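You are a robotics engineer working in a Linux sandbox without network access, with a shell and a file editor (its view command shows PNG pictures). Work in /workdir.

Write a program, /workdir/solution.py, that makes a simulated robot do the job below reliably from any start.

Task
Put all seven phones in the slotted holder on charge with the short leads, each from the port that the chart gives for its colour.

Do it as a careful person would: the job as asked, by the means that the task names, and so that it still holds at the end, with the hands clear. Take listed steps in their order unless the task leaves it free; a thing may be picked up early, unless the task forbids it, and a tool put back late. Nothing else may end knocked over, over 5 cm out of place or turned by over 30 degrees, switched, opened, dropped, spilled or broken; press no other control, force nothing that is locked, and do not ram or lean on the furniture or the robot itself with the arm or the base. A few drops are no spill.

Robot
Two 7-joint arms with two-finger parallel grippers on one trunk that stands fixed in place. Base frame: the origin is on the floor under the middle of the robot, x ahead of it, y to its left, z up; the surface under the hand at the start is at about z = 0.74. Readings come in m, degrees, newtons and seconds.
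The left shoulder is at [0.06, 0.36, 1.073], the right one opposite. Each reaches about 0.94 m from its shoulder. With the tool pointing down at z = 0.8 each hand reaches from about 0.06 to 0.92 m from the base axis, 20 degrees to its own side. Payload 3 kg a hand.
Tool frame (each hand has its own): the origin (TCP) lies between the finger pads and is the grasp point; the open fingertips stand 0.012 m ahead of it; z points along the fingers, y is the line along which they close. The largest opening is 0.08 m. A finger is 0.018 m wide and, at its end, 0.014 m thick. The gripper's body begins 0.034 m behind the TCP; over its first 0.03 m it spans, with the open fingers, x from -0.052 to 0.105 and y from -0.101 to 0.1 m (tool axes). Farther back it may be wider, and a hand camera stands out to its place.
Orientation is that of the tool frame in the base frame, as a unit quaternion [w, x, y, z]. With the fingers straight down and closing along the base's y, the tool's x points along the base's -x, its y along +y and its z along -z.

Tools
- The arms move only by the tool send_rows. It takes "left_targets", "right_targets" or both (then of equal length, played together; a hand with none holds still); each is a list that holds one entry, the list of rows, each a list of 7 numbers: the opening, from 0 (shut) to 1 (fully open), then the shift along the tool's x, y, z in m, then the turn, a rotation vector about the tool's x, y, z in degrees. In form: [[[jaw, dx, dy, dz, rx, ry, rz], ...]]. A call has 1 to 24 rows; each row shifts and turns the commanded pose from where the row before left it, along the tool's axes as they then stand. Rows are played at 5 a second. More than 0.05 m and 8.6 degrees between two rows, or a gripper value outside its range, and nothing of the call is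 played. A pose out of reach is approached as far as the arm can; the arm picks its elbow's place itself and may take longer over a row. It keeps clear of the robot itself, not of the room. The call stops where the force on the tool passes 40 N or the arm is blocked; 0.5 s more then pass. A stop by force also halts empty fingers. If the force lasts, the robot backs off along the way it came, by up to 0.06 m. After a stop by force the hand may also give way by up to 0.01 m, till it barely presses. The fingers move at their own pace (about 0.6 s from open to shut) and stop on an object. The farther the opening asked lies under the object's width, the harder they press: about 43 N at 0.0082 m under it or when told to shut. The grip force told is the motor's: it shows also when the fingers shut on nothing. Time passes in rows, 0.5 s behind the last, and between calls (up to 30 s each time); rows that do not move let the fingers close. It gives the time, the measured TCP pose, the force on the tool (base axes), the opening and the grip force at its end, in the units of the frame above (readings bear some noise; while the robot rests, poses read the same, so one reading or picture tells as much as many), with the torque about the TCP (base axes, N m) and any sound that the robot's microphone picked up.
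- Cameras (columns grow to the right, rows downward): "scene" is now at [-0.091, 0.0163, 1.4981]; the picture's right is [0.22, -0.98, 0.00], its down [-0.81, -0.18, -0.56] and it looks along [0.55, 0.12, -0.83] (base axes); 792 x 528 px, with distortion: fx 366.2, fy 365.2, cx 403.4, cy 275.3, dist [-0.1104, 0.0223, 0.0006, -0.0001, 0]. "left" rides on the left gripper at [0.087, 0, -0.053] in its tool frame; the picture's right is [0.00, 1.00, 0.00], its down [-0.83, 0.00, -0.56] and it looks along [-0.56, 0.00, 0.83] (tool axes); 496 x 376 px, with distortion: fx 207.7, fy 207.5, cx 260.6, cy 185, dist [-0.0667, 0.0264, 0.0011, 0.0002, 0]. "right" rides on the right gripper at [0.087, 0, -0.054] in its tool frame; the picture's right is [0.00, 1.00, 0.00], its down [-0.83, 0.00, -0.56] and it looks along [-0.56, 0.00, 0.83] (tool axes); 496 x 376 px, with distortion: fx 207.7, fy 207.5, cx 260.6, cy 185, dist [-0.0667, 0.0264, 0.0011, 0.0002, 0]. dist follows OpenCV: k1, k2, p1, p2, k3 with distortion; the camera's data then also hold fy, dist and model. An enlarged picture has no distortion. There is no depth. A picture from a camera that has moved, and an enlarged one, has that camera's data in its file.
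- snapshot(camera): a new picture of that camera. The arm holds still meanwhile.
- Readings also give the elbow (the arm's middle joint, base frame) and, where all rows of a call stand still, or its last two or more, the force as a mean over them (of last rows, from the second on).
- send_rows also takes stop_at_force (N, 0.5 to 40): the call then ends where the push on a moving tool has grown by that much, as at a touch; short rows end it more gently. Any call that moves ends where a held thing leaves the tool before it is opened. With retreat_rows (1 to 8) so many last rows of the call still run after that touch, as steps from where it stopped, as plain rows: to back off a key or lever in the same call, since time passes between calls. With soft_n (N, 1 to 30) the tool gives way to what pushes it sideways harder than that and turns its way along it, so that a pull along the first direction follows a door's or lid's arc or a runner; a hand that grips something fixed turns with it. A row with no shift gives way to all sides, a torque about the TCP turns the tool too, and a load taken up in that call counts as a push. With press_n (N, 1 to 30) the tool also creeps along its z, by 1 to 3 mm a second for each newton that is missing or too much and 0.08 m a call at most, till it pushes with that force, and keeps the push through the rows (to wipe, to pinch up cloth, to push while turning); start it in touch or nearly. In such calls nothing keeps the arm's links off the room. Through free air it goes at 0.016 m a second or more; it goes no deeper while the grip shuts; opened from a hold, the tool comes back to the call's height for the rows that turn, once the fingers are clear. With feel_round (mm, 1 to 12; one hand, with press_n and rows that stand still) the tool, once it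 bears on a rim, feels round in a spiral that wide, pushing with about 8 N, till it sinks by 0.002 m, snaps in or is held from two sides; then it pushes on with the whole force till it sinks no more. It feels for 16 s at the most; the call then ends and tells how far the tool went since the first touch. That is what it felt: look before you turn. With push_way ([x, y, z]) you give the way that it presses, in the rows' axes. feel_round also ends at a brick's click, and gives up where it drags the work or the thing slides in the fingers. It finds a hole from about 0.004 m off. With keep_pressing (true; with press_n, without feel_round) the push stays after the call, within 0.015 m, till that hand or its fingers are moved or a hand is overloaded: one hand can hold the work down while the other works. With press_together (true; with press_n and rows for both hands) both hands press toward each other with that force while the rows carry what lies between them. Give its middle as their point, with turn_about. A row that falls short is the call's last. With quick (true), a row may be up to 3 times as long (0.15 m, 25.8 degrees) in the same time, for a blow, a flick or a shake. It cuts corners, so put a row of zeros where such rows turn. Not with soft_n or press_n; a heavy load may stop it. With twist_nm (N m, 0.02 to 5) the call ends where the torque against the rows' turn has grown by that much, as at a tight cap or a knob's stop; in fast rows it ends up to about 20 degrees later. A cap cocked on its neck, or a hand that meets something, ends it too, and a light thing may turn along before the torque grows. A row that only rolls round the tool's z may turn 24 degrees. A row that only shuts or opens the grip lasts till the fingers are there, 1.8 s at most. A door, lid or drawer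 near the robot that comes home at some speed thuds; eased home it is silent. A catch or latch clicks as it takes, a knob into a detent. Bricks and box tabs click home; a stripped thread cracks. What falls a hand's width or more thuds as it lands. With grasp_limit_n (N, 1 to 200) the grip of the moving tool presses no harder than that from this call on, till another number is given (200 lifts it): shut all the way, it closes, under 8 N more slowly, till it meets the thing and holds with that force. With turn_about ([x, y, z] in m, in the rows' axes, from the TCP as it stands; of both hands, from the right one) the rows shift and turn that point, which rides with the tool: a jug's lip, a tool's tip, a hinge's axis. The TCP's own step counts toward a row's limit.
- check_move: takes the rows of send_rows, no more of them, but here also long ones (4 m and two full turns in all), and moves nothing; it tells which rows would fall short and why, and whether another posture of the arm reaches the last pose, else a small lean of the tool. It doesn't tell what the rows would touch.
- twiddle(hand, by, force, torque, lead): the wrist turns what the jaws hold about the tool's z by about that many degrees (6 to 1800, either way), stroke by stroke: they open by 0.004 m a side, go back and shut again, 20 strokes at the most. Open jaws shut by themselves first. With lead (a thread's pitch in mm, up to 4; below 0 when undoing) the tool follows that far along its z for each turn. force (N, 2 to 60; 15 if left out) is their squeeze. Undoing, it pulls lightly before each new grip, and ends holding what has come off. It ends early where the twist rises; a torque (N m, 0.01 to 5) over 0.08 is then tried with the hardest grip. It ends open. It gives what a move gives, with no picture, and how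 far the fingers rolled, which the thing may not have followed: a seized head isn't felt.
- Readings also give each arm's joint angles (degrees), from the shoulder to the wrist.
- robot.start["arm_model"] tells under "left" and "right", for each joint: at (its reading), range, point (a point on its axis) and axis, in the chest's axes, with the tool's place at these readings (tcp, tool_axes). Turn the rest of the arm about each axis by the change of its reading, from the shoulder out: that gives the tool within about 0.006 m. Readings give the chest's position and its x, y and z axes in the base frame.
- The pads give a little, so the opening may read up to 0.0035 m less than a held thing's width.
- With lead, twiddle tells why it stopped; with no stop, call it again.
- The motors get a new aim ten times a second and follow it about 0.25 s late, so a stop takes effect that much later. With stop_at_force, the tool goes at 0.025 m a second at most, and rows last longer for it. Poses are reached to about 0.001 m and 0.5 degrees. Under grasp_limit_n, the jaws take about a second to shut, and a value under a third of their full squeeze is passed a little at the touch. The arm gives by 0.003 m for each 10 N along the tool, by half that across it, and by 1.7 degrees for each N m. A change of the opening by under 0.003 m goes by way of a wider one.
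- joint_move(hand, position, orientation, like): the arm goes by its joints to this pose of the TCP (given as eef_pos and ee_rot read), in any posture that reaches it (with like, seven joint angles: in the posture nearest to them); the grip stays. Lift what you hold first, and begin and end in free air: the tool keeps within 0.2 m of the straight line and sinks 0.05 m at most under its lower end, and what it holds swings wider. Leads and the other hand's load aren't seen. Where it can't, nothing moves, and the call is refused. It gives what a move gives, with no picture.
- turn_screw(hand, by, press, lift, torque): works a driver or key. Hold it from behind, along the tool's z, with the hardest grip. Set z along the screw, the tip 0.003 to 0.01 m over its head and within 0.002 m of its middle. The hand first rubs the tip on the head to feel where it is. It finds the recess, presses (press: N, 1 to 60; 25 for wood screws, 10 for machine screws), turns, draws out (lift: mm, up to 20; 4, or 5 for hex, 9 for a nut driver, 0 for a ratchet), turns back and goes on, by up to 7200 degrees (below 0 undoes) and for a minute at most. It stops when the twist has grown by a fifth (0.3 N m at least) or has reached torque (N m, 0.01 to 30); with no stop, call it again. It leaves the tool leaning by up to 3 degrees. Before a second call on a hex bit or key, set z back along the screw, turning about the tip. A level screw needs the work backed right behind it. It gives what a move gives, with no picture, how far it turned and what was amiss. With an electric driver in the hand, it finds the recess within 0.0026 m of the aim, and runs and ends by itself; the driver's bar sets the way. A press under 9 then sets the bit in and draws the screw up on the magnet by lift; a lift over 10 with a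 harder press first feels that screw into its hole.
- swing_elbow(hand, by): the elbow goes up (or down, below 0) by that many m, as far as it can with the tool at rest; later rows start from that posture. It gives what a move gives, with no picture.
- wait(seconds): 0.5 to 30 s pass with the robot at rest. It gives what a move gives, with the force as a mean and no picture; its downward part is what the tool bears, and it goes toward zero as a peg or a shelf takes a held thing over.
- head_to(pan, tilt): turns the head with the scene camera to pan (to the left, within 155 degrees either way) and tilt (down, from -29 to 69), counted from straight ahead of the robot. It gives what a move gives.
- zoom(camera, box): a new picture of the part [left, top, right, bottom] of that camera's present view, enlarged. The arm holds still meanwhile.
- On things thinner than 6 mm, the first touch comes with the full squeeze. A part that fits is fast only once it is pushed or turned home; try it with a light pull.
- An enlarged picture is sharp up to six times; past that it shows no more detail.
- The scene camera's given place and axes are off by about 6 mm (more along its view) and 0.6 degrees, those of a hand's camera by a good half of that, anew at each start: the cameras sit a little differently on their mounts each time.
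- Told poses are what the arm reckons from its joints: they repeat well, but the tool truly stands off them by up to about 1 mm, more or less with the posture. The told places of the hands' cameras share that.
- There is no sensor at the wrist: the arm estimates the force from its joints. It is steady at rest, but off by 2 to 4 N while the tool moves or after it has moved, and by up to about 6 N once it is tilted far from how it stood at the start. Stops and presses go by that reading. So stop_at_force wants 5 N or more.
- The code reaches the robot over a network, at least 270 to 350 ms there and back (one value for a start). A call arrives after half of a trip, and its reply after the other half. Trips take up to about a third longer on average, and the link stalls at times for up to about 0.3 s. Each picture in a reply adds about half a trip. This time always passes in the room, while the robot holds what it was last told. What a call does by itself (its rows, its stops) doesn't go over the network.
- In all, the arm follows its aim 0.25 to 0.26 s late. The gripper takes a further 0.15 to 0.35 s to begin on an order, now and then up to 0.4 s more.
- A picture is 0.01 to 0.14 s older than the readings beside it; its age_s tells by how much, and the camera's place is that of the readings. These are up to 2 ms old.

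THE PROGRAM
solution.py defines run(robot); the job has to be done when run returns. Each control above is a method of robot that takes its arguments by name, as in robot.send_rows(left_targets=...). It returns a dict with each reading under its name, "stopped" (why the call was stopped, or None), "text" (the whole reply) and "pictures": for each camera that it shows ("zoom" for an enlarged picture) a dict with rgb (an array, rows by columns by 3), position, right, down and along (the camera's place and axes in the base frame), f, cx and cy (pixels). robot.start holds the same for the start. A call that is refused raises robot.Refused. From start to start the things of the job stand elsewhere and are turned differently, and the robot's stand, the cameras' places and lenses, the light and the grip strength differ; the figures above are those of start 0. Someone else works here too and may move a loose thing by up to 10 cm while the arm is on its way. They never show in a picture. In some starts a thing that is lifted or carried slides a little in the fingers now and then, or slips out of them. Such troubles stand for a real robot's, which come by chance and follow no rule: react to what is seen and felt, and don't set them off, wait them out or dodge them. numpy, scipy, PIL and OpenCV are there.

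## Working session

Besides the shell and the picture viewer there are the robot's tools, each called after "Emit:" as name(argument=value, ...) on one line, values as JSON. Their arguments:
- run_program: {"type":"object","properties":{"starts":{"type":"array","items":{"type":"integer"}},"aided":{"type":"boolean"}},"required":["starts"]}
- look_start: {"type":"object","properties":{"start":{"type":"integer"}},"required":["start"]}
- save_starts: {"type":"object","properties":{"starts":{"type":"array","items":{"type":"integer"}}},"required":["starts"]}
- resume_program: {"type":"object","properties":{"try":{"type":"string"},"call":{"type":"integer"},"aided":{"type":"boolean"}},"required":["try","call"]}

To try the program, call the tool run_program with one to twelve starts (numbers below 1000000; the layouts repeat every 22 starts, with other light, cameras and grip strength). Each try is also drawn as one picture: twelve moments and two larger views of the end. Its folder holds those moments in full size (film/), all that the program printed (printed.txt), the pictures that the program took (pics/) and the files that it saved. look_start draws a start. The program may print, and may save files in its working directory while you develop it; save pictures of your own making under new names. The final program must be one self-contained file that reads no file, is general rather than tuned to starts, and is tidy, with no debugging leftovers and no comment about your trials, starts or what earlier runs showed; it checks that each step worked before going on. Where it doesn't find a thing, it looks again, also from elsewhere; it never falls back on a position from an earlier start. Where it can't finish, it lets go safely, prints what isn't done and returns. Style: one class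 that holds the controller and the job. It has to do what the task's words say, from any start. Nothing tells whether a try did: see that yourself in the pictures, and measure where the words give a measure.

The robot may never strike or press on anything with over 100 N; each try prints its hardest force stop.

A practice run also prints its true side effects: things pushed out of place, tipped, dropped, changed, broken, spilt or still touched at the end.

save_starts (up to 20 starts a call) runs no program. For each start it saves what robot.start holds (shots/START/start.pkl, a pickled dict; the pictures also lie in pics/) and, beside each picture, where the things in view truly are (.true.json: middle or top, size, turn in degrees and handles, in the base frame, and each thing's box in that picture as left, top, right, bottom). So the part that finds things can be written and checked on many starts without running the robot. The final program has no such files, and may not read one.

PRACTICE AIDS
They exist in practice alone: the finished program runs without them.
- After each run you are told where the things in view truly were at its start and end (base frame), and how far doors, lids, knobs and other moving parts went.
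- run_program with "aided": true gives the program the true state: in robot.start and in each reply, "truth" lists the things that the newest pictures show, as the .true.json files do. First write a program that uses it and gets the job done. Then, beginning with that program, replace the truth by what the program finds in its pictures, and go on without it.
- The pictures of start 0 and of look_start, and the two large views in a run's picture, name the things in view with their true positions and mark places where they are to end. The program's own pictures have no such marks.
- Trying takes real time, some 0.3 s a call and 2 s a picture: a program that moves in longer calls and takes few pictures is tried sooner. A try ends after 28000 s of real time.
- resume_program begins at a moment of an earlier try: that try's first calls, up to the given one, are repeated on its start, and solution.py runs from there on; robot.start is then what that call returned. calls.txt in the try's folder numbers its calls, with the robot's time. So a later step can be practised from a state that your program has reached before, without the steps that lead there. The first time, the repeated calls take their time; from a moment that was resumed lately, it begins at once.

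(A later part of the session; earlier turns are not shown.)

```bash
cd /workdir && cat src/c_robot.py dev.py src/z_run.py
```

```text
class Charging:
    """The controller and the job. A step that fails raises RuntimeError and is tried anew."""

    def __init__(self, robot):
        self.robot = robot
        self.state = robot.start
        self.aim = {hand: self.tool(hand) for hand in HANDS}
        self.opening = {hand: self.state[hand + "_width"] for hand in HANDS}
        self.lens = dict(robot.start["pictures"])
        self.mount = {hand: inverse(self.tool(hand)) @ camera_pose(self.lens[hand]) for hand in HANDS}
        self.correction = {camera: np.zeros(6) for camera in self.lens}
        chest = pose(self.state["chest position"], np.array(self.state["chest axes"]).T)
        self.arm = {hand: self.arm_model(robot.start["arm_model"][hand], chest) for hand in HANDS}
        self.station = None
        self.sockets = None
        self.targets = None
        self.held = {}
        self.trail = {}
        self.seated = set()
        self.tried = []

    # Arm kinematics

    @staticmethod
    def arm_model(model, chest):
        axes = np.array(model["tool_axes"])
        return {
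            "at": np.radians(model["at"]),
            "range": np.radians(model["range"]),
            "points": carry(chest, model["point"]),
            "axes": np.array([chest[:3, :3] @ unit(axis) for axis in model["axis"]]),
            "tool": chest @ pose(model["tcp"], axes_of(axes[2], axes[1])),
        }

    def forward(self, hand, joints):
        """Tool pose, joint places and Jacobian at these joint angles (radians)."""
        arm = self.arm[hand]
        spin, shift, points, axes = np.eye(3), np.zeros(3), [], []
        for point, axis, angle in zip(arm["points"], arm["axes"], joints - arm["at"]):
            points.append(spin @ point + shift)
            axes.append(spin @ axis)
            spin = spin @ cv2.Rodrigues(axis * angle)[0]
            shift = points[-1] - spin @ point
        tool = pose(shift, spin) @ arm["tool"]
        points, axes = np.array(points), np.array(axes)
        return tool, points, np.vstack([np.cross(axes, tool[:3, 3] - points).T, axes.T])

    def solve(self, hand, goal, joints, rounds):
        """Joint angles near the given ones for a pose, the error left, and the joint places."""
        for _ in range(rounds):
            tool, points, jacobian = self.forward(hand, joints)
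            error = np.r_[goal[:3, 3] - tool[:3, 3], tool[:3, :3] @ rotation_between(tool, goal)]
            if abs(error).max() < 1e-3:
                break
            change = jacobian.T @ np.linalg.solve(jacobian @ jacobian.T + 2e-4 * np.eye(6), error)
            joints = np.clip(joints + change * min(1, 0.3 / abs(change).max()), *self.arm[hand]["range"].T)
        return joints, abs(error).max(), points

    def strain(self, hand, joints, path):
        """How awkward a path is from these joint angles: 0 is easy, over 1 cannot be done."""
        low, high = self.arm[hand]["range"].T
        here, worst = self.forward(hand, joints)[0], 0.0
        for goal in path:
            count = steps_between(here, goal, 0.05, 10)
            for step in range(1, count + 1):
                before = joints
                joints, error, points = self.solve(hand, between(here, goal, step / count), joints, 8)
                if error > 0.004:
                    return 2.0
                margin = np.degrees(np.minimum(joints - low, high - joints)) * [1, 1, 1, 3, 1, 1, 1]
                worst = max(worst, 1 - margin.min() / 45, (75 - np.degrees(joints[3])) / 45,
                            min(0.8, np.degrees(abs(joints - before).max()) / 50), (1.2 - points[3, 2]) / 0.25,
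                            (0.33 - np.hypot(*points[3, :2])) / 0.16)
            here = goal
        return worst

    def postures(self, hand, path):
        """Joint angles to begin a path with, each with the strain on that path."""
        heading = np.degrees(np.arctan2(-SIDE[hand] * path[0][1, 0], -path[0][0, 0]))
        heading = (heading + 250) % 360 - 250
        for index, seed in enumerate(POSTURES):
            joints, error, _ = self.solve(hand, path[0], np.radians(seed + np.eye(7)[6] * heading), 40)
            if error < 0.002:
                yield max(self.strain(hand, joints, path), 0.3) + 0.008 * index, joints

    def posture_for(self, hand, path):
        """An easy one of those postures, else the least awkward one."""
        best = (2.0, None)
        for option in self.postures(hand, path):
            best = min(best, option, key=lambda option: option[0])
            if best[0] < 0.35:
                break
        return best

    def stages(self, hand, goal, joints, play):
        """Poses with joint angles that lead to a goal and its posture, within some play of the straight way."""
        start, first = self.aim[hand], self.joints(hand)
        least = min(self.headroom(start), self.headroom(goal), 0.06) - 0.02
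        for count in range(1, 9):
            stages = [(start, first)]
            for share in np.arange(1, count + 1) / count:
                place = between(start, goal, share)
                angles, error, _ = self.solve(hand, place, first + (joints - first) * share, 30)
                passed = [self.forward(hand, step)[0] for step in np.linspace(stages[-1][1], angles, 7)]
                if (error > 0.002 or gap(passed[3], between(stages[-1][0], place, 0.5))[0] > play
                        or min(map(self.headroom, passed)) < least):
                    break
                stages.append((place, angles))
            else:
                return stages[1:]
        return []

    # Motion

    def tool(self, hand):
        w, x, y, z = self.state[hand + "_ee_rot"]
        return pose(self.state[hand + "_eef_pos"], Rotation.from_quat([x, y, z, w]).as_matrix())

    def joints(self, hand):
        return np.radians(self.state[hand + "_joint angles"])

    def width(self, hand):
        return self.state[hand + "_width"]

    def row(self, hand, a, b):
        shift = (inverse(a) @ b)[:3, 3]
        numbers = [min(1.0, self.opening[hand] / FULL_OPENING), *shift, *np.degrees(rotation_between(a, b))]
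        return [float(number) for number in numbers]

    def send(self, rows, **options):
        """Plays rows; tells whether all were played in full."""
        try:
            self.state = self.robot.send_rows(**{hand + "_targets": [rows[hand]] for hand in rows}, **options)
        except self.robot.Refused as refusal:
            raise RuntimeError(f"a move was refused: {refusal}")
        return not self.state["stopped"] and "as far as the arm can" not in self.state["text"]

    def travel(self, paths, step=0.045, swing=8.0, **options):
        """Takes hands along their lists of poses, together; tells whether they got there."""
        tracks = {hand: [self.aim[hand]] for hand in paths}
        for stage in range(max(map(len, paths.values()))):
            legs = {hand: (tracks[hand][-1], path[min(stage, len(path) - 1)]) for hand, path in paths.items()}
            count = max(steps_between(a, b, step, swing) for a, b in legs.values())
            for hand, (a, b) in legs.items():
                tracks[hand] += [between(a, b, (index + 1) / count) for index in range(count)]
        rows = {hand: [self.row(hand, a, b) for a, b in zip(track, track[1:])] for hand, track in tracks.items()}
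        arrived = all(self.send({hand: rows[hand][first:first + 24] for hand in rows}, **options)
                      for first in range(0, max(map(len, rows.values())), 24))
        for hand, track in tracks.items():
            distance, angle = gap(track[-1], self.tool(hand))
            self.aim[hand] = track[-1] if arrived and distance < 0.002 and angle < 1.5 else self.tool(hand)
        return arrived

    def go(self, hand, *path, **options):
        self.go_both({hand: path}, **options)

    def go_both(self, paths, **options):
        if not self.travel(paths, **options):
            raise RuntimeError(f"a move ended early: {self.state['stopped'] or 'out of reach'}")

    def jump(self, hand, goal, *onward):
        """Takes a hand through free air to a pose, in a posture that suits the poses to follow."""
        options = [option for option in self.postures(hand, [goal, *onward]) if option[0] < 1]
        for lifted in (False, True):
            if lifted and options:
                self.rise(hand)
            options.sort(key=lambda option: option[0] + 0.05 * abs(option[1][1])
                         + 0.03 * abs(option[1] - self.joints(hand)).max())
            if any(self.glide(hand, goal, joints) for _, joints in options):
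                return
        raise RuntimeError(f"the {hand} arm finds no way")

    def glide(self, hand, goal, joints):
        """Takes a hand to a pose and a posture by its joints; tells whether there was a safe way."""
        play = 0.035 + 0.25 * gap(self.aim[hand], goal)[0] + 0.3 * max(0, self.headroom(goal) - 0.05)
        stages = self.stages(hand, goal, joints, min(play, 0.17))
        for stage in stages:
            self.move_joints(hand, *stage)
        return bool(stages)

    def rise(self, hand):
        """Takes a hand straight up and then to its resting place, in the plain posture."""
        log("  rise", hand)  # DBG
        self.travel({hand: [shifted(self.aim[hand], [0, 0.08 * SIDE[hand], max(0, 1.08 - self.aim[hand][2, 3])])]})
        self.move_joints(hand, self.resting(hand), self.posture_for(hand, [self.resting(hand)])[1])

    def move_joints(self, hand, goal, joints):
        x, y, z, w = Rotation.from_matrix(goal[:3, :3]).as_quat()
        try:
            self.state = self.robot.joint_move(
                hand=hand, position=goal[:3, 3].tolist(), orientation=[float(v) for v in (w, x, y, z)],
                like=np.degrees(joints).tolist())
        except self.robot.Refused as refusal:
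            raise RuntimeError(f"a move was refused: {refusal}")
        log("  like off", np.degrees(self.joints(hand) - joints).round()) if abs(self.joints(hand) - joints).max() > 0.1 else 0  # DBG
        self.aim[hand] = self.tool(hand) if self.state["stopped"] else goal
        if self.state["stopped"]:
            raise RuntimeError(f"a move ended early: {self.state['stopped']}")

    def bring(self, hand, goal, *onward):
        """Carries a load to a pose, by the way of turning and in the posture that suit the poses to follow.

        Gives the poses and joint angles that lead back.
        """
        trail = [(self.aim[hand], self.joints(hand))]
        options = [(self.strain(hand, self.joints(hand), route + list(onward)) + 0.05 * index, route, [])
                   for index, route in enumerate(routes(self.aim[hand], goal))]
        if min(option[0] for option in options) > 0.65:
            for strain, posture in self.postures(hand, [goal, *onward]):
                stages = self.stages(hand, goal, posture, 0.03) if strain < 1 else []
                if stages:
                    options.append((strain + 0.02 * len(stages), [], stages))
        strain, route, stages = min(options, key=lambda option: option[0])
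        log("  bring", hand, "%.2f" % strain, len(route) if route else "stages %d" % len(stages)) if strain > 0.6 or stages else 0  # DBG
        if route:
            self.go(hand, *route, step=0.035)
        for stage in stages:
            self.move_joints(hand, *stage)
        return (trail + stages[:-1])[::-1]

    def carry_both(self, paths):
        """Takes both hands along their lists of poses with a lead between them, each in a posture that suits."""
        for hand, path in paths.items():
            if self.strain(hand, self.joints(hand), path) > 0.9:
                self.bring(hand, self.aim[hand], *path)
        self.go_both(paths, step=0.035)

    def grip(self, hand, opening):
        self.opening[hand] = opening
        self.send({hand: [self.row(hand, pose(), pose())]})

    def resting(self, hand):
        """The place where a hand waits, out of the head's view."""
        middle = 0 if self.station is None else round(self.station[1, 3], 1)
        return pose([0.45, middle + 0.45 * SIDE[hand], 1.08], DOWN)

    def rest(self, hand):
        if gap(self.resting(hand), self.tool(hand))[0] > 0.01:
            self.jump(hand, self.resting(hand))

    # Pictures

    def mounted(self, camera):
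        """Where a camera is now, as the robot tells it."""
        return camera_pose(self.lens[camera]) if camera == "scene" else self.tool(camera) @ self.mount[camera]

    def look(self, camera, points, margin=0.0):
        """An enlarged picture that holds these points and a margin round them."""
        lens = self.lens[camera]
        size = np.array(lens["rgb"].shape[1::-1], float)
        local = carry(inverse(self.mounted(camera) @ nudge(self.correction[camera])), np.atleast_2d(points))
        depth = np.maximum(local[:, 2:], 0.02)
        flat = np.clip(local[:, :2] / depth, -1.5, 1.5)
        radius = (flat ** 2).sum(axis=1, keepdims=True)
        k1, k2 = lens.get("dist", (0, 0))[:2]
        pixels = flat * (1 + k1 * radius + k2 * radius ** 2) * lens["f"] + [lens["cx"], lens["cy"]]
        low = (pixels - margin / depth * lens["f"]).min(axis=0)
        high = (pixels + margin / depth * lens["f"]).max(axis=0)
        half = size / 2 * np.clip(((high - low) / size).max(), 1 / 6, 1)
        middle = np.clip((low + high) / 2, half, size - half)
        box = [int(round(edge)) for edge in (*(middle - half), *(middle + half))]
        picture = self.robot.zoom(camera=camera, box=box)["pictures"]["zoom"]
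        return self.corrected({"camera": camera, "told": camera_pose(picture), "rgb": picture["rgb"],
                               "f": picture["f"], "centre": np.array([picture["cx"], picture["cy"]])})

    def corrected(self, view, correction=None):
        correction = self.correction[view["camera"]] if correction is None else correction
        return dict(view, pose=view["told"] @ nudge(correction))

    def viewpoint(self, hand, target, axes, distance):
        """The tool pose that gives its camera these axes and puts the target straight ahead."""
        return pose(target - axes[:, 2] * distance, axes) @ inverse(self.mount[hand])

    def turn_head(self, pan, tilt):
        self.state = self.robot.head_to(pan=float(pan), tilt=float(tilt))
        self.lens["scene"] = self.robot.snapshot(camera="scene")["pictures"]["scene"]


import pickle,time,traceback,re
np.set_printoptions(precision=1,suppress=True,linewidth=250,legacy='1.25')
_n=[0]; _c=[None]; _log=open('log.txt','w'); _calls=open('moves.txt','w')
def log(*a):
    if _c[0] is None: return
    print('%5.0f #%d'%(_c[0].state['t'],_c[0].robot.n),*a,file=_log,flush=True)
def keep(name,views,*rest):
    _n[0]+=1; c=_c[0]
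    vs=[{k:v for k,v in w.items() if k!='white'} for w in views]
    for v in vs: v['rgb']=cv2.imencode('.jpg',v['rgb'][:,:,::-1],[1,96])[1]
    pickle.dump(dict(views=vs,rest=rest,station=c.station,sockets=c.sockets,corr=c.correction,mount=c.mount,state={k:v for k,v in c.state.items() if k not in('pictures','arm_model')}),open('k%03d_%s.pkl'%(_n[0],name),'wb'))
_truth=[None]; LAST=3
def truth(c,p):
    if _truth[0] is None: return
    T=[t for t in _truth[0] if 'plug' in str(t.get('name',''))]
    if T:
        key=[k for k in T[0] if k in('centre',)][0]
        t=min(T,key=lambda t:np.linalg.norm(np.array(t[key])-p)); log('    truth',((np.array(t[key])-p)*1000).round(1),'yaw',t.get('yaw'),'tilt',t.get('tilt'))
class Spy:
    def __init__(s,r): s.r=r; s.n=0; s.start=r.start; s.Refused=r.Refused
    def __getattr__(s,name):
        f=getattr(s.r,name)
        def g(**k):
            s.n+=1; c=_c[0]; pred={}
            if name=='send_rows' and 'press_n' not in k:
                for h in HANDS:
                    if h+'_targets' in k and len(k[h+'_targets'][0])>1:
                        q=c.joints(h); T=c.forward(h,q)[0]; big=0; low=99
                        for r in k[h+'_targets'][0]:
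                            T=T@nudge(np.r_[r[1:4],np.radians(r[4:])]); q2=c.solve(h,T,q,8)[0]; big=max(big,np.degrees(abs(q2-q).max())); q=q2; low=min(low,abs(np.degrees(q[5])))
                        pred[h]=(q,big,low)
            try: o=f(**k)
            except Exception as e:
                print(s.n,name,'REFUSED',e,file=_calls,flush=True); raise
            if o.get('truth'): _truth[0]=o['truth']
            if 'pop' in o.get('text','') or 'thud' in o.get('text',''): log('HEARD',re.findall(r'heard[^\n]*',o['text']))
            if 'left_joint angles' in o:
                hs=[h for h in HANDS if h+'_targets' in k or k.get('hand')==h]
                for h,(q,big,low) in pred.items():
                    off=abs(np.degrees(q)-o[h+'_joint angles']).max()
                    if off>35 and not o['stopped']: log('  DRIFT',h,'%.0f'%off,np.degrees(q).round(),np.round(o[h+'_joint angles']),'step %.0f q6 %.0f'%(big,low))
                heard=['(%.0f %.0f)'%p[1:] for p in pred.values()]+re.findall(r'heard[^\n]*',o['text'])
                print(s.n,'%.1f'%o['t'],name[:5],*['%s n%d p%s q%s F%s w%.4f'%(h[0],len(k.get(h+'_targets',[[]])[0]),np.round(o[h+'_eef_pos'],3).tolist(),np.round(o[h+'_joint angles']).astype(int).tolist(),o[h+'_wrist_force'],o[h+'_width']) for h in hs],(o['stopped'] or '')[:110],*heard,'FAR' if 'as far as the arm can' in o['text'] else '',file=_calls,flush=True)
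            return o
        return g
def run(robot):
    c=_c[0]=Charging(Spy(robot)); t0=time.time()
    try: c.run()
    except Exception as e:
        log(traceback.format_exc()[-900:]); print('EXC',repr(e)[:200])
    print('real time %.0f'%(time.time()-t0))


def run(robot):
    Charging(robot).run()
```

```bash
cd /workdir && cat src/b_plug.py
```

```text
def balanced(rgb):
    """A picture, smoothed and scaled so that its white things read 1 in all channels."""
    rgb = cv2.GaussianBlur(rgb.astype(np.float32), (0, 0), 0.6)
    least = rgb.min(axis=2)
    low, high = np.percentile(least, [98, 99.5])
    return rgb / np.maximum(np.median(rgb[(least >= low) & (least <= high)], axis=0), 1)


def whiteness(rgb):
    """About 1 on a lit plug or cable, about 0 on anything dark or coloured."""
    rgb = balanced(rgb)
    return np.clip(1.7 * rgb.min(axis=2) - 0.7 * rgb.max(axis=2), 0.04, 1.1)


def greyness(rgb):
    """About 1 on a plug or cable, lit or in shade, about 0 on the mat and on anything coloured."""
    rgb = cv2.GaussianBlur(balanced(rgb), (0, 0), 0.6) + 0.01
    return np.clip((0.5 - abs(np.log(rgb[..., 0] / rgb[..., 2]))) / 0.35, 0.04, 1)


@functools.cache
def plug_parts(kind):
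    """Corner points of a plug's convex parts: body, strain relief, shell, start of the cable."""
    size, rounding = PLUGS[kind], 0.0012
    ball = np.array([unit(way) for way in itertools.product((-1, 0, 1), repeat=3) if any(way)])
    core = box_corners(size["width"] / 2 - rounding, size["thick"] / 2 - rounding,
                       rounding - size["length"], -rounding)
    angles = np.radians(np.arange(0, 360, 30))
    ring = np.stack([np.cos(angles), np.sin(angles), 0 * angles], axis=1)
    rear, end = -Z * size["length"], -Z * (size["length"] + RELIEF)
    return ((core[:, None] + ball * rounding).reshape(-1, 3),
            np.vstack([ring * 0.003 + rear, ring * 0.0024 + end]),
            box_corners(size["shell"][0] / 2, size["shell"][1] / 2, 0, size["shell"][2]),
            np.vstack([ring * CABLE_RADIUS + end, ring * CABLE_RADIUS + end - Z * 0.01]))


def hull_of(view, points):
    """The points that make the outline of a convex thing in a view, and their pixels."""
    pixels = project(view, points)
    order = cv2.convexHull(pixels.astype(np.float32), returnPoints=False)[:, 0]
    return points[order], pixels[order]


def outward(pixels):
    sides = np.roll(pixels, -1, axis=0) - pixels
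    lengths = np.maximum(np.hypot(*sides.T), 1e-9)
    return sides[:, ::-1] * [1, -1] / lengths[:, None], lengths


def plug_outline(view, plug, kind):
    """Points on the outline of a plug's white parts, with their outward ways in the picture."""
    scale = view["f"] / np.linalg.norm(plug[:3, 3] - view["pose"][:3, 3])
    hulls = [hull_of(view, carry(plug, part)) for part in plug_parts(kind)]
    covers = hulls + [hull_of(view, cover) for cover in view.get("covers", [])]
    outline = []
    for index, (points, pixels) in enumerate(hulls[:3 if "shade" in view else 2]):
        normals, lengths = outward(pixels)
        ends = np.cumsum(lengths)
        places = np.arange(0, ends[-1], 0.0009 * scale)
        side = np.searchsorted(ends, places, "right")
        back = ((ends[side] - places) / lengths[side])[:, None]
        spots = points[side] * back + np.roll(points, -1, axis=0)[side] * (1 - back)
        seen = project(view, spots)
        free = in_picture(view, seen, 3)
        for _, cover in covers[:index] + covers[index + 1:]:
            free &= ((seen[:, None] - cover) * outward(cover)[0]).sum(axis=2).max(axis=1) > 0.0004 * scale
        outline.append((spots[free], normals[side][free]))
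    return np.vstack([part[0] for part in outline]), np.vstack([part[1] for part in outline]), scale


def edge_drops(view, pixels, across):
    """How much the picture changes at these pixels as it does at a plug's edge, going out along a way."""
    inner, outer = (np.sqrt(sample(view["white"], pixels + way)) for way in (-across, across))
    if "shade" not in view:
        return inner - outer
    overlap = inner * outer * abs(sample(view["shade"], pixels + across) - sample(view["shade"], pixels - across))
    return np.maximum(0.6 * (inner - outer), overlap)


def outline_edges(view, plug, kind, reach):
    """For each outline point: how far out the nearest white-to-dark edge lies (m), and its strength."""
    points, normals, scale = plug_outline(view, plug, kind)
    if not len(points):
        return points, normals, np.zeros(0), np.zeros(0), scale
    step = max(0.00012, 0.5 / scale)
    offsets, across = span(reach, step), normals[:, None] * scale
    drops = edge_drops(view, project(view, points)[:, None] + across * offsets[:, None], across * 2 * step)
    drops = cv2.blur(drops, (3, 1))
    best = (drops * (1 - 0.6 * (offsets / (reach + step)) ** 2)).argmax(axis=1)
    return points, normals, offsets[best], np.clip(drops[np.arange(len(best)), best] / 0.3, 0, 1), scale


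def fit_plug(views, plug, kind, freedom, slack=0.0001):
    """Fits a plug's pose to its outline in the views; gives it and the share of the outline that is there.

    freedom says how far the guess may be off: along its own axes (m) and about them (degrees).
    slack says how far each view may be off by itself (m, at the plug).
    """
    def moved():
        return [dict(view, centre=view["centre"] + slip * view["f"] / gap(plug, view["pose"])[0])
                for view, slip in zip(views, change[6:].reshape(-1, 2))]

    centre = pose(-Z * PLUGS[kind]["length"] / 2)
    guess, change = plug @ centre, np.zeros(6 + 2 * len(views))
    stiffness = np.diag((0.002 / np.r_[freedom[:3], np.radians(freedom[3:]), [slack] * 2 * len(views)]) ** 2)
    for reach in (0.003, 0.002, 0.0015, 0.001, 0.0007, 0.0007):
        normal, pull = stiffness.copy(), -stiffness @ change
        for view, own in zip(moved(), np.eye(len(views))):
            points, ways, offsets, strengths, scale = outline_edges(view, plug, kind, reach)
            sight = points - view["pose"][:3, 3]
            depth = sight @ view["pose"][:3, 2]
            across = ways @ view["pose"][:3, :2].T
            across = across - np.outer((across * sight).sum(axis=1) / depth, view["pose"][:3, 2])
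            across = (across * (view["f"] / scale / depth)[:, None]) @ guess[:3, :3]
            levers = carry(inverse(guess), points) - change[:3]
            slopes = np.hstack([across, np.cross(levers, across), np.kron(own, ways)])
            weights = strengths ** 2 / (1 + (2 * offsets / reach) ** 2)
            normal += slopes.T @ (slopes * weights[:, None])
            pull += slopes.T @ (offsets * weights)
        change = change + np.linalg.solve(normal, pull)
        plug = guess @ nudge(change[:6]) @ inverse(centre)
    trust = np.exp(-(change[6:].reshape(-1, 2) ** 2).sum(axis=1) / 0.004 ** 2)
    fit_plug.last = ([outline_share(view, plug, kind) for view in moved()], change[6:] * 1000, moved()) if slack > 0.001 else 0  # DBG
    return plug, float(np.mean(trust * [outline_share(view, plug, kind) for view in moved()]))


def outline_share(view, plug, kind):
    """How well a plug shows in a view, 0 to 1: its sides, its two ends, and nothing white ahead of it."""
    points, ways, offsets, strengths, scale = outline_edges(view, plug, kind, 0.0015)
    if len(offsets) < 15:
        return 0.0
    size = PLUGS[kind]
    there = strengths * np.exp(-0.5 * (offsets / (0.0004 + 0.7 / scale)) ** 2)
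    along = carry(inverse(plug), points)[:, 2]
    weights = np.where((along > -0.001) | (along < 0.001 - size["length"]), 1.6, 1.0)
    ahead = carry(plug, [[[x, 0, size["shell"][2] + z] for x in (-0.002, 0, 0.002) for z in (0.004, 0.006)]])
    blocked = np.mean(sample(view["white"], project(view, ahead), 0) > 0.4)
    inside = project(view, points[along > -size["length"]]) - ways[along > -size["length"]] * 0.0011 * scale
    filled = np.mean(sample(view["white"], inside[None], 0) > 0.25) if len(inside) else 0
    return float(np.average(there, weights=weights) * (1 - 0.2 * blocked) * min(1, filled / 0.9))


def lying(kind, middle, heading, roll=0.0):
    """The pose of a plug that rests with its middle over this point of a level surface."""
    size = PLUGS[kind]
    axes = turn(Z, heading) @ axes_of(X, Z) @ turn(Z, roll)
    height = (abs(axes[2, 0]) * size["width"] + abs(axes[2, 1]) * size["thick"]) / 2
    return pose(middle + Z * height + axes[:, 2] * size["length"] / 2, axes)


def middle_of(plug, kind):
    return carry(plug, -Z * PLUGS[kind]["length"] / 2)


def plug_template(sight, plug, kind, step):
    """Weights that score how well a plug near the origin fits the x-y plane, seen along this line of sight."""
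    count = 2 * int(0.03 / step) + 1
    masks = []
    for part in plug_parts(kind):
        points = carry(plug, part)
        flat = points[:, :2] - np.outer(points[:, 2], sight[:2] / sight[2])
        corners = cv2.convexHull(np.round((flat[:, ::-1] / step + count // 2) * 16).astype(np.int32))
        masks.append(cv2.fillConvexPoly(np.zeros((count, count), np.uint8), corners, 1, shift=4))
    body, relief, shell, cable = masks
    inside = cv2.erode(body, disc(1)) + 1.5 * (relief | cable) * (1 - body) + 0.4 * shell * (1 - body)
    whole = body | relief | shell | cable
    ring = cv2.dilate(body | relief | shell, disc(0.0025 / step)) * (1 - whole)
    ring = ring * (1 + 1.5 * cv2.dilate(shell, disc(0.003 / step)))
    return (inside / inside.sum() - ring / ring.sum()).astype(np.float32)


def find_plugs(view, plane, xs, ys, kinds):
    """The plugs resting on a part of a level plane, as (share of outline seen, kind, pose)."""
    step = xs[1] - xs[0]
    pixels = project(view, grid(shifted(plane, Z * PLAN_HEIGHT), xs, ys))
    plan = np.clip((sample(view["white"], pixels, 0) - 0.28) / 0.2, 0, 1)
    sight = carry(inverse(plane), view["pose"][:3, 3]) - [xs.mean(), ys.mean(), 0]
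    guesses = []
    for kind in kinds:
        options = list(itertools.product(range(0, 360, 12), (0, 45, 90, 135)))
        templates = (plug_template(sight, lying(kind, -Z * PLAN_HEIGHT, *option), kind, step) for option in options)
        scores = np.array([cv2.filter2D(plan, -1, template, borderType=cv2.BORDER_CONSTANT) for template in templates])
        best = scores.max(axis=0)
        for row, column in np.argwhere((best == cv2.dilate(best, disc(0.004 / step))) & (best > 0.52)):
            near = scores[:, max(row - 2, 0):row + 3, max(column - 2, 0):column + 3].max(axis=(1, 2))
            for roll, choice in enumerate(near.reshape(-1, 4).argmax(axis=0)):
                if near[4 * choice + roll] > best[row, column] - 0.15:
                    middle = np.array([xs[row], ys[column], 0])
                    guesses.append((kind, plane @ lying(kind, middle, *options[4 * choice + roll])))
    fitted = []
    for kind, guess in guesses:
        plug, share = fit_plug([view], guess, kind, (0.004, 0.002, 0.004, 8, 10, 20))
        fitted.append((share, kind, plug))
    for _, kind, plug in distinct(found for found in fitted if 0.5 < found[0] < 0.85):
        plug, share = fit_plug([view], plug @ pose(-Z * PLUGS[kind]["length"], turn(Y, 180)), kind,
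                               (0.004, 0.002, 0.004, 8, 10, 20))
        fitted.append((share, kind, plug))
    return distinct(found for found in fitted if found[0] > 0.45)


def distinct(plugs, lead=0.2):
    """The sightings, best first, without those that lie on a better like one or on one better by the lead."""
    kept = []
    for found in sorted(plugs, key=lambda found: -found[0]):
        share, kind, plug = found[:3]
        rivals = [other for other in kept
                  if other[0] > share + lead or other[1] == kind and other[2][:3, 2] @ plug[:3, 2] > 0.5]
        if all(np.linalg.norm(middle_of(plug, kind) - middle_of(other[2], other[1])) > 0.013 for other in rivals):
            kept.append(found)
    return kept


def area_scores(view, plane, sides, plugs, kind):
    """For plugs at a plane's origin: how well they cover grey, with none round them, when shifted on the plane."""
    plan = sample(view["white"], project(view, grid(plane, sides, sides)), 0)
    for plug in plugs:
        yield cv2.filter2D(plan, -1, plug_template(Z, inverse(plane) @ plug, kind, sides[1] - sides[0]))


def edge_scores(view, plane, sides, plugs, kind):
    """For plugs at a plane's origin: how well their outlines lie on edges, when shifted on the plane."""
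    shifts = project(view, grid(plane, sides, sides)).reshape(-1, 2) - project(view, plane[:3, 3])
    for plug in plugs:
        points, normals, scale = plug_outline(view, plug, kind)
        pixels = project(view, np.vstack([points[::2], plane[:3, 3]]))[:, None] + shifts
        drops = edge_drops(view, pixels, np.vstack([normals[::2], [0, 0]])[:, None] * scale * 0.0006)
        yield np.clip(drops, -0.2, 0.3).mean(axis=0).reshape(len(sides), -1)


def search_plug(views, plugs, shifts, kind, scorer, freedom):
    """The best fit to a plug, from those of the poses and of a grid of shifts that score highest."""
    middle, cell = middle_of(plugs[0], kind), np.linalg.norm(shifts[0, 1] - shifts[0, 0])
    sides, scores = span(1.05 * np.linalg.norm(shifts[0, 0]), 0.001), 0
    for view in views:
        sight = view["pose"][:3, 3] - middle
        plane = pose(middle, axes_of(sight, Z))
        local = shifts @ plane[:3, :3]
        places = (local[..., 1::-1] / (1 - local[..., 2:] / np.linalg.norm(sight)) - sides[0]) / 0.001
        scores += np.array([sample(score, places) for score in scorer(view, plane, sides, plugs, kind)])
    shifts, scores, fits = shifts.reshape(-1, 3), scores.reshape(len(plugs), -1), []
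    for _ in range(6):
        option, place = np.unravel_index(scores.argmax(), scores.shape)
        slack = 0.0012 if len(views) > 1 else 0.0003
        fits.append(fit_plug(views, shifted(plugs[option], shifts[place]), kind, freedom, slack))
        scores[:, np.linalg.norm(shifts - shifts[place], axis=1) < 2.1 * cell] = -9
    return max(fits, key=lambda fit: fit[1])


def turned(plug, kind, turns):
    """A plug's pose, turned about its middle: about its z, then its x, then its y."""
    pivot = pose(-Z * PLUGS[kind]["length"] / 2)
    return [plug @ pivot @ pose(axes=turn(Z, yaw) @ turn(X, tip) @ turn(Y, lean)) @ inverse(pivot)
            for yaw, tip, lean in turns]


def find_hanging(views, point, kind):
    """The plug that hangs with its middle near a point: its pose and the share of its outline seen."""
    tilts = ((0, 0), (18, 0), (-18, 0), (0, 20), (0, -20), (0, 42), (0, -42))
    stages = ((area_scores, 0.046, 0.002, [(yaw, *tilt) for yaw in range(0, 180, 30) for tilt in tilts]),
              (edge_scores, 0.007, 0.001, itertools.product(range(0, 180, 18), (-11, 0, 11), (-11, 0, 11))))
    best = (pose(point - Z * PLUGS[kind]["length"] / 2, DOWN), 0.0)
    for scorer, reach, cell, turns in stages:
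        shifts = np.stack(np.meshgrid(*[span(reach, cell)] * 3), axis=-1).reshape(len(span(reach, cell)), -1, 3)
        found = search_plug(views, turned(best[0], kind, turns), shifts, kind, scorer, (0.006,) * 3 + (10, 10, 25))
        best = max(best, found, key=lambda fit: fit[1])
    return best


def find_held(view, guess, kind):
    """A plug that may have slid between the pads that hold its flats: its pose and the share seen."""
    shifts = grid(pose(axes=guess[:3, :3] @ turn(X, 90)), span(0.009, 0.001), span(0.009, 0.001))
    plugs = turned(guess, kind, [(0, 0, lean) for lean in range(-36, 37, 6)])
    return search_plug([view], plugs, shifts, kind, edge_scores, (0.008, 0.0001, 0.008, 1, 30, 1))


def rear_grip(lean=LEAN):
    """Tool pose in a plug's frame for a grip on its flats from behind, the hand leaning to its -x side."""
    axes = axes_of(turn(Y, lean) @ Z, -Y)
    corner = GRIP_FRONT - FINGER_HALF * np.sin(np.radians(lean))
    return pose(Z * corner - axes[:, 2] * FINGER_TIP, axes)


def fit_to_insert(plug):
    """Whether a plug that sits like this in the tool's frame can be pushed into a slot."""
    lean = np.degrees(np.arctan2(plug[0, 2], plug[2, 2]))
    corner = carry(inverse(plug), [FINGER_HALF, 0, FINGER_TIP])
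    return LEAN - 24 < lean < LEAN + 16 and corner[2] < -0.003


def hand_boxes(opening):
    """The hand as boxes in the tool frame: middles and half sizes."""
    boxes = [((-0.026, 0.026), (-0.101, 0.101), (-0.11, -0.034)),
             ((-0.052, 0.0), (-0.026, 0.026), (-0.11, -0.046)),
             ((0.07, 0.105), (-0.017, 0.017), (-0.085, -0.044)),
             ((0.03, 0.09), (-0.01, 0.01), (-0.13, -0.07)),
             ((-0.048, 0.048), (-0.048, 0.048), (-0.26, -0.11))]
    for side in (-1, 1):
        boxes += [((-FINGER_HALF, FINGER_HALF), (side * opening / 2, side * (opening / 2 + thick)), reach)
                  for thick, reach in ((FINGER_THICK, (-0.008, FINGER_TIP)), (0.026, (-0.034, -0.008)))]
    boxes = np.array(boxes)
    return boxes.mean(axis=2), abs(np.diff(boxes, axis=2)[..., 0]) / 2


@functools.cache
def hand_points(opening):
    """Points along the edges of the hand's boxes."""
    points = []
    for middle, half in zip(*hand_boxes(opening)):
        for axis in range(3):
            lines = [np.linspace(-size, size, int(size / 0.005) + 2 if index == axis else 2)
                     for index, size in enumerate(half)]
            points += [middle + point for point in itertools.product(*lines)]
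    return np.array(points)


def box_distance(points, middles, halves):
    """The least distance from the points to the boxes; below 0 inside one."""
    out = abs(points[:, None] - middles) - halves
    return (np.linalg.norm(np.maximum(out, 0), axis=2) + np.minimum(out.max(axis=2), 0)).min()
```

```bash
cd /workdir && cat src/d_station.py ed.py hv.py
```

```text
    # The station

    def at(self, x, y, z):
        return carry(self.station, [x, y, z])

    def ports(self):
        return carry(self.station, np.outer((COUNT // 2 - np.arange(COUNT)) * PITCH, Y))

    def clearance(self, tool, opening):
        """How far the hand at this pose keeps from the charger, the holder and the phones."""
        points = carry(inverse(self.station) @ tool, hand_points(round(opening, 3)))
        return box_distance(points, STATION_BOXES.mean(axis=2), np.diff(STATION_BOXES, axis=2)[..., 0] / 2)

    def headroom(self, tool):
        """How far a hand keeps from the table, and from the station with the leads that arch over it."""
        points = carry(tool, hand_points(0.036))
        if self.station is None:
            return points[:, 2].min() - TABLE_HEIGHT - 0.2
        arches = box_distance(carry(inverse(self.station), points), np.array([[0.09, 0, 0.07]]), [0.1, 0.13, 0.13])
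        return min(points[:, 2].min() - self.at(0, 0, MAT_LEVEL)[2], arches, self.clearance(tool, 0.036))

    def find_station(self):
        """Finds the row of ports with the row of sockets behind it, from the head."""
        for head, middle in ((None, 0.0), ((0, 50), 0.0), ((25, 50), 0.3), ((-25, 50), -0.3)):
            if head:
                self.turn_head(*head)
            plane = pose([0.65, middle, TABLE_HEIGHT - MAT_LEVEL])
            view = self.look("scene", grid(plane, [-0.2, 0.28], [-0.33, 0.33]).reshape(-1, 3))
            score, self.station = self.search_rows(view, plane)
            if score > 0.5:
                self.sockets = self.ports() + self.station[:3, :3] @ SOCKET_ROW
                return
        raise RuntimeError("the charger was not found")

    @staticmethod
    def search_rows(view, plane, step=0.001):
        """The best row of seven evenly spaced slots: its score and its frame."""
        grey = np.log(view["rgb"].mean(axis=2, dtype=np.float32) + 10)
        xs, ys = span(0.28, step), span(0.36, step)
        ports, sockets = (
            slot_match(sample(grey, project(view, grid(shifted(plane, Z * height), xs, ys))), half, step, 0.003)
            for height, half in ((0, PORT_HALF), (SOCKET_ROW[2], SOCKET_HALF)))
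        peaks = np.argwhere((ports == cv2.dilate(ports, np.ones((7, 7)))) & (ports > 0.5))
        ports, sockets = cv2.dilate(ports, np.ones((3, 3))), cv2.dilate(sockets, np.ones((9, 9)))
        length = (COUNT - 1) * PITCH / step
        best = (0.0, None)
        for right in peaks:
            offsets = peaks - right
            for offset in offsets[(abs(np.hypot(*offsets.T) / length - 1) < 0.06) & (offsets[:, 1] > 0.9 * length)]:
                cells = right + np.outer(np.linspace(0, 1, COUNT), offset)
                axes = axes_of(Z, np.r_[offset, 0])
                in_front = sample(ports, cells[None, :, ::-1], 0)
                behind = sample(sockets, (cells + axes[:2, 0] * SOCKET_ROW[0] / step)[None, :, ::-1], 0)
                score = 0.35 * (in_front.mean() + in_front.min()) + 0.3 * behind.mean()
                if score > best[0]:
                    best = (score, plane @ pose([*(cells.mean(axis=0) * step + [xs[0], ys[0]]), 0], axes))
        return best

    def slot_scores(self, view, slot, half, reach, step):
        """Match of one slot round its expected place."""
        rgb = view["rgb"].astype(np.float32)
        grey = rgb.mean(axis=2) if half == PORT_HALF else rgb.min(axis=2) + 0.3 * rgb.max(axis=2)
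        cells = span(reach + 0.008, step)
        patch = sample(grey, project(view, grid(pose(slot, self.station[:3, :3]), cells, cells)))
        edge = int(round(0.008 / step))
        return slot_match(patch, half, step, 0.001)[edge:-edge, edge:-edge]

    def sight_row(self, view, slots, half, reach, step=0.00025):
        """Pixel positions of a row's slots, by number; the row as a whole is found first."""
        scores = [self.slot_scores(view, slot, half, reach, step) for slot in slots]
        common = peak(cv2.GaussianBlur(sum(cv2.dilate(score, np.ones((9, 9))) for score in scores), (0, 0), 3))
        rows, columns = np.indices(scores[0].shape)
        far = np.hypot(rows - common[0], columns - common[1]) * step > 0.003
        sightings = {}
        for number, (slot, score) in enumerate(zip(slots, scores)):
            score = np.where(far, np.minimum(score, 0.3), score)
            shift = (peak(score) - len(score) // 2) * step
            pixel = project(view, slot + self.station[:3, :2] @ shift)
            if score.max() > 0.6 and in_picture(view, pixel, 10):
                sightings[number] = pixel
        return sightings

    def calibrate(self):
        """Measures the slots and the cameras' true mounts together, from several views and a touch."""
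        views, heights = [self.look("scene", np.vstack([self.ports(), self.sockets]), 0.03)], []
        for hand in HANDS:
            stands = []
            for side, back, yaw in ((0, 42, 0), (-25, 25, -45), (20, 36, 30)):
                axes = (self.station[:3, :3] @ turn(X, side * SIDE[hand]) @ turn(Y, -back)
                        @ turn(Z, yaw * SIDE[hand]) @ axes_of(-Z, X))
                stands.append(self.viewpoint(hand, self.at(*SOCKET_ROW / 2), axes, 0.23))
            self.opening[hand] = FULL_OPENING
            self.jump(hand, *stands)
            for stand in stands:
                self.go(hand, stand)
                if len(views) == 1:
                    self.refind_station(hand)
                views.append(self.look(hand, np.vstack([self.ports(), self.sockets]), 0.025))
            if self.adjust(views, 0.012, heights) > 1.0:
                raise RuntimeError("the ports and sockets could not be measured")
            heights.append(self.feel_height(hand))
            self.rest(hand)
        if self.adjust(views, 0.006, heights) > 1.0:
            raise RuntimeError("the ports and sockets could not be measured")
        return [self.corrected(view) for view in views]

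    def refind_station(self, hand):
        """Finds the rows anew from close by, and moves the head camera's reckoning along."""
        score, station = self.search_rows(self.look(hand, np.vstack([self.ports(), self.sockets]), 0.05), self.station)
        if score < 0.5:
            raise RuntimeError("the charger is not where the head saw it")
        self.correction["scene"][:3] += self.mounted("scene")[:3, :3].T @ (station - self.station)[:3, 3]
        self.station = station
        self.sockets = self.ports() + station[:3, :3] @ SOCKET_ROW

    def feel_height(self, hand):
        """The height of the charger's top, felt with the edge of the fingertips in front of the ports."""
        edge = pose([FINGER_HALF, 0, FINGER_TIP])
        touch = self.station @ pose([-0.016, PITCH / 2 * SIDE[hand], 0], turn(Y, -25) @ DOWN) @ inverse(edge)
        self.opening[hand] = 0.004
        self.go(hand, shifted(touch, self.station[:3, :3] @ [-0.04, 0, 0.1]), shifted(touch, Z * 0.014))
        self.travel({hand: [shifted(touch, Z * -0.014)]}, step=0.0015, stop_at_force=6)
        felt = self.state["stopped"]
        height = (self.tool(hand) @ edge)[2, 3]
        self.go(hand, shifted(touch, Z * 0.03), shifted(touch, self.station[:3, :3] @ [-0.08, 0, 0.16]))
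        if not felt or abs(height - self.station[2, 3]) > 0.012:
            raise RuntimeError("the charger's top was not felt where it was seen")
        return height

    def adjust(self, views, reach, heights):
        """Fits the station and the mounts to the slots seen; gives the usual error in pixels."""
        sightings = []
        for index, view in enumerate(map(self.corrected, views)):
            for first, slots, half in ((0, self.ports(), PORT_HALF), (COUNT, self.sockets, SOCKET_HALF)):
                found = self.sight_row(view, slots, half, reach)
                sightings += [(index, first + number, pixel) for number, pixel in found.items()]
        if len(sightings) < 4 * len(views):
            return np.inf
        shots, numbers, pixels = (np.array(column) for column in zip(*sightings))
        cameras, station = list(self.correction), self.station
        ports = carry(inverse(station), self.ports())
        play = np.array([[0.006, 0.006, 0.015, 0.01, 0.01, 0.01] if camera == "scene"
                         else np.repeat([0.0035, 0.006], 3) for camera in cameras])

        def unpack(values):
            place, sockets, corrections, wobbles = np.split(values, np.cumsum([4, 3 * COUNT, play.size]))
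            return (station @ nudge([*place[:3], 0, 0, place[3]]), sockets.reshape(-1, 3),
                    corrections.reshape(-1, 6), wobbles.reshape(-1, 6))

        def residuals(values):
            place, offsets, corrections, wobbles = unpack(values)
            points = carry(place, np.vstack([ports, ports + SOCKET_ROW + offsets]))
            seen = np.array([project(self.corrected(view, corrections[cameras.index(view["camera"])] + wobble), points)
                             for view, wobble in zip(views, wobbles)])
            parts = ((seen[shots, numbers] - pixels) / 0.4, offsets / 0.001, (place[2, 3] - np.array(heights)) / 0.0005,
                     corrections / play, wobbles / np.repeat([0.0006, 0.002], 3))
            return np.concatenate([part.ravel() for part in parts])

        guess = np.r_[np.zeros(4 + 3 * COUNT), *self.correction.values(), np.zeros(6 * len(views))]
        fit = least_squares(residuals, guess, loss="soft_l1", f_scale=2, x_scale=0.001)
        self.station, offsets, corrections, _ = unpack(fit.x)
        self.sockets = carry(self.station, ports + SOCKET_ROW + offsets)
        self.correction = dict(zip(cameras, corrections))
        return 0.4 * np.median(abs(fit.fun[:2 * len(sightings)]))

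    def phone_colours(self, views):
        """The phones' colours from left to right, read on their top ends beside the sockets."""
        along = np.r_[np.linspace(-0.022, -0.009, 6), np.linspace(0.009, 0.022, 6)]
        colours = []
        for socket in self.sockets:
            points = grid(pose(socket, self.station[:3, :3]), along, span(0.002, 0.001))
            samples = [sample(view["rgb"], project(view, points)) for view in views]
            colours.append(np.median(np.reshape(samples, (-1, 3)), axis=0))
        names, worst = name_colours(colours)
        if worst > 0.7:
            raise RuntimeError("the phones' colours could not be told")
        return names

    def read_chart(self):
        """The colours of the chart's cards, from port 1 to port 7."""
        for width in (0.3, 0.45):
            view = self.look("scene", [self.at(x, y, z) for x in (0.1, 0.3) for y in (-width, width)
                                       for z in (-0.02, 0.24)])
            worst, names = self.read_cards(view)
            if worst < 0.6:
                return names
        raise RuntimeError("the chart could not be read")

    def read_cards(self, view):
        rgb = cv2.GaussianBlur(view["rgb"], (0, 0), 1).astype(np.float32)
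        shown = np.ones(rgb.shape[:2], np.uint8)
        for socket in self.sockets:
            outline = carry(pose(socket, self.station[:3, :3]), box_corners(0.038, 0.009, -0.14, 0.002))
            cv2.fillConvexPoly(shown, cv2.convexHull(project(view, outline).astype(np.int32)), 0)
        scale = view["f"] / np.linalg.norm(self.at(0.2, 0, 0.1) - view["pose"][:3, 3])
        vivid = (rgb.max(axis=2) > 1.9 * rgb.min(axis=2) + 5).astype(np.uint8) & shown
        vivid = cv2.morphologyEx(vivid, cv2.MORPH_OPEN, disc(0.009 * scale))
        _, _, stats, centres = cv2.connectedComponentsWithStats(vivid)
        areas = stats[:, cv2.CC_STAT_AREA] / scale ** 2
        centres = centres[(areas > 0.0008) & (areas < 0.008)]
        cells = np.stack(np.meshgrid(span(0.3, 0.05), span(0.3, 0.05)), axis=-1).reshape(-1, 2)
        best = (np.inf, None)
        for left, right in itertools.combinations(sorted(centres, key=lambda centre: centre[0]), 2):
            for first, last in itertools.combinations(range(COUNT), 2):
                pitch = (right - left) / (last - first)
                if last - first < 3 or not 0.03 < pitch[0] / scale < 0.09 or abs(pitch[1]) > 0.6 * pitch[0]:
                    continue
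                pixels = (left + np.outer(np.arange(COUNT) - first, pitch))[:, None] + cells * pitch[0]
                weights = sample(shown.astype(np.float32), pixels, 0)[..., None]
                if weights.mean(axis=1).min() > 0.3:
                    names, worst = name_colours((sample(rgb, pixels) * weights).sum(axis=1) / weights.sum(axis=1))
                    best = min(best, (worst, names), key=lambda found: found[0])
        return best

def sub(f,a,b):
    f='/workdir/'+f; s=open(f).read(); assert s.count(a)==1,(f,a,s.count(a)); open(f,'w').write(s.replace(a,b))
def cut(f,a,b,new=''):
    f='/workdir/'+f; s=open(f).read(); assert s.count(a)==1,(f,a,s.count(a)); i=s.index(a); j=s.index(b,i) if b else len(s); open(f,'w').write(s[:i]+new+s[j:])
A,B,C,D,E=['src/%s.py'%n for n in ('a_head','b_plug','c_robot','d_station','e_leads')]
import sys
from dv import *
ims=[]
for a in sys.argv[2:]:
    f,_,sel=a.partition(':')
    for f in sorted(glob.glob('runs/'+f+'.pkl')):
        d=load(f); r=d['rest']; P=[(0,r[1],r[0])] if len(r)>1 and isinstance(r[1],str) and 'n' not in sel else []
        for i,v in enumerate(d['views']):
            if sel.strip('n') and str(i) not in sel: continue
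            im=draw(v,P); cv2.putText(im,f[5:-4].replace('start',''),(4,14),0,.5,(255,255,0),1,cv2.LINE_AA); ims.append(im)
c=int(sys.argv[1]); show(ims,c,1560//c if c>1 else None)
```

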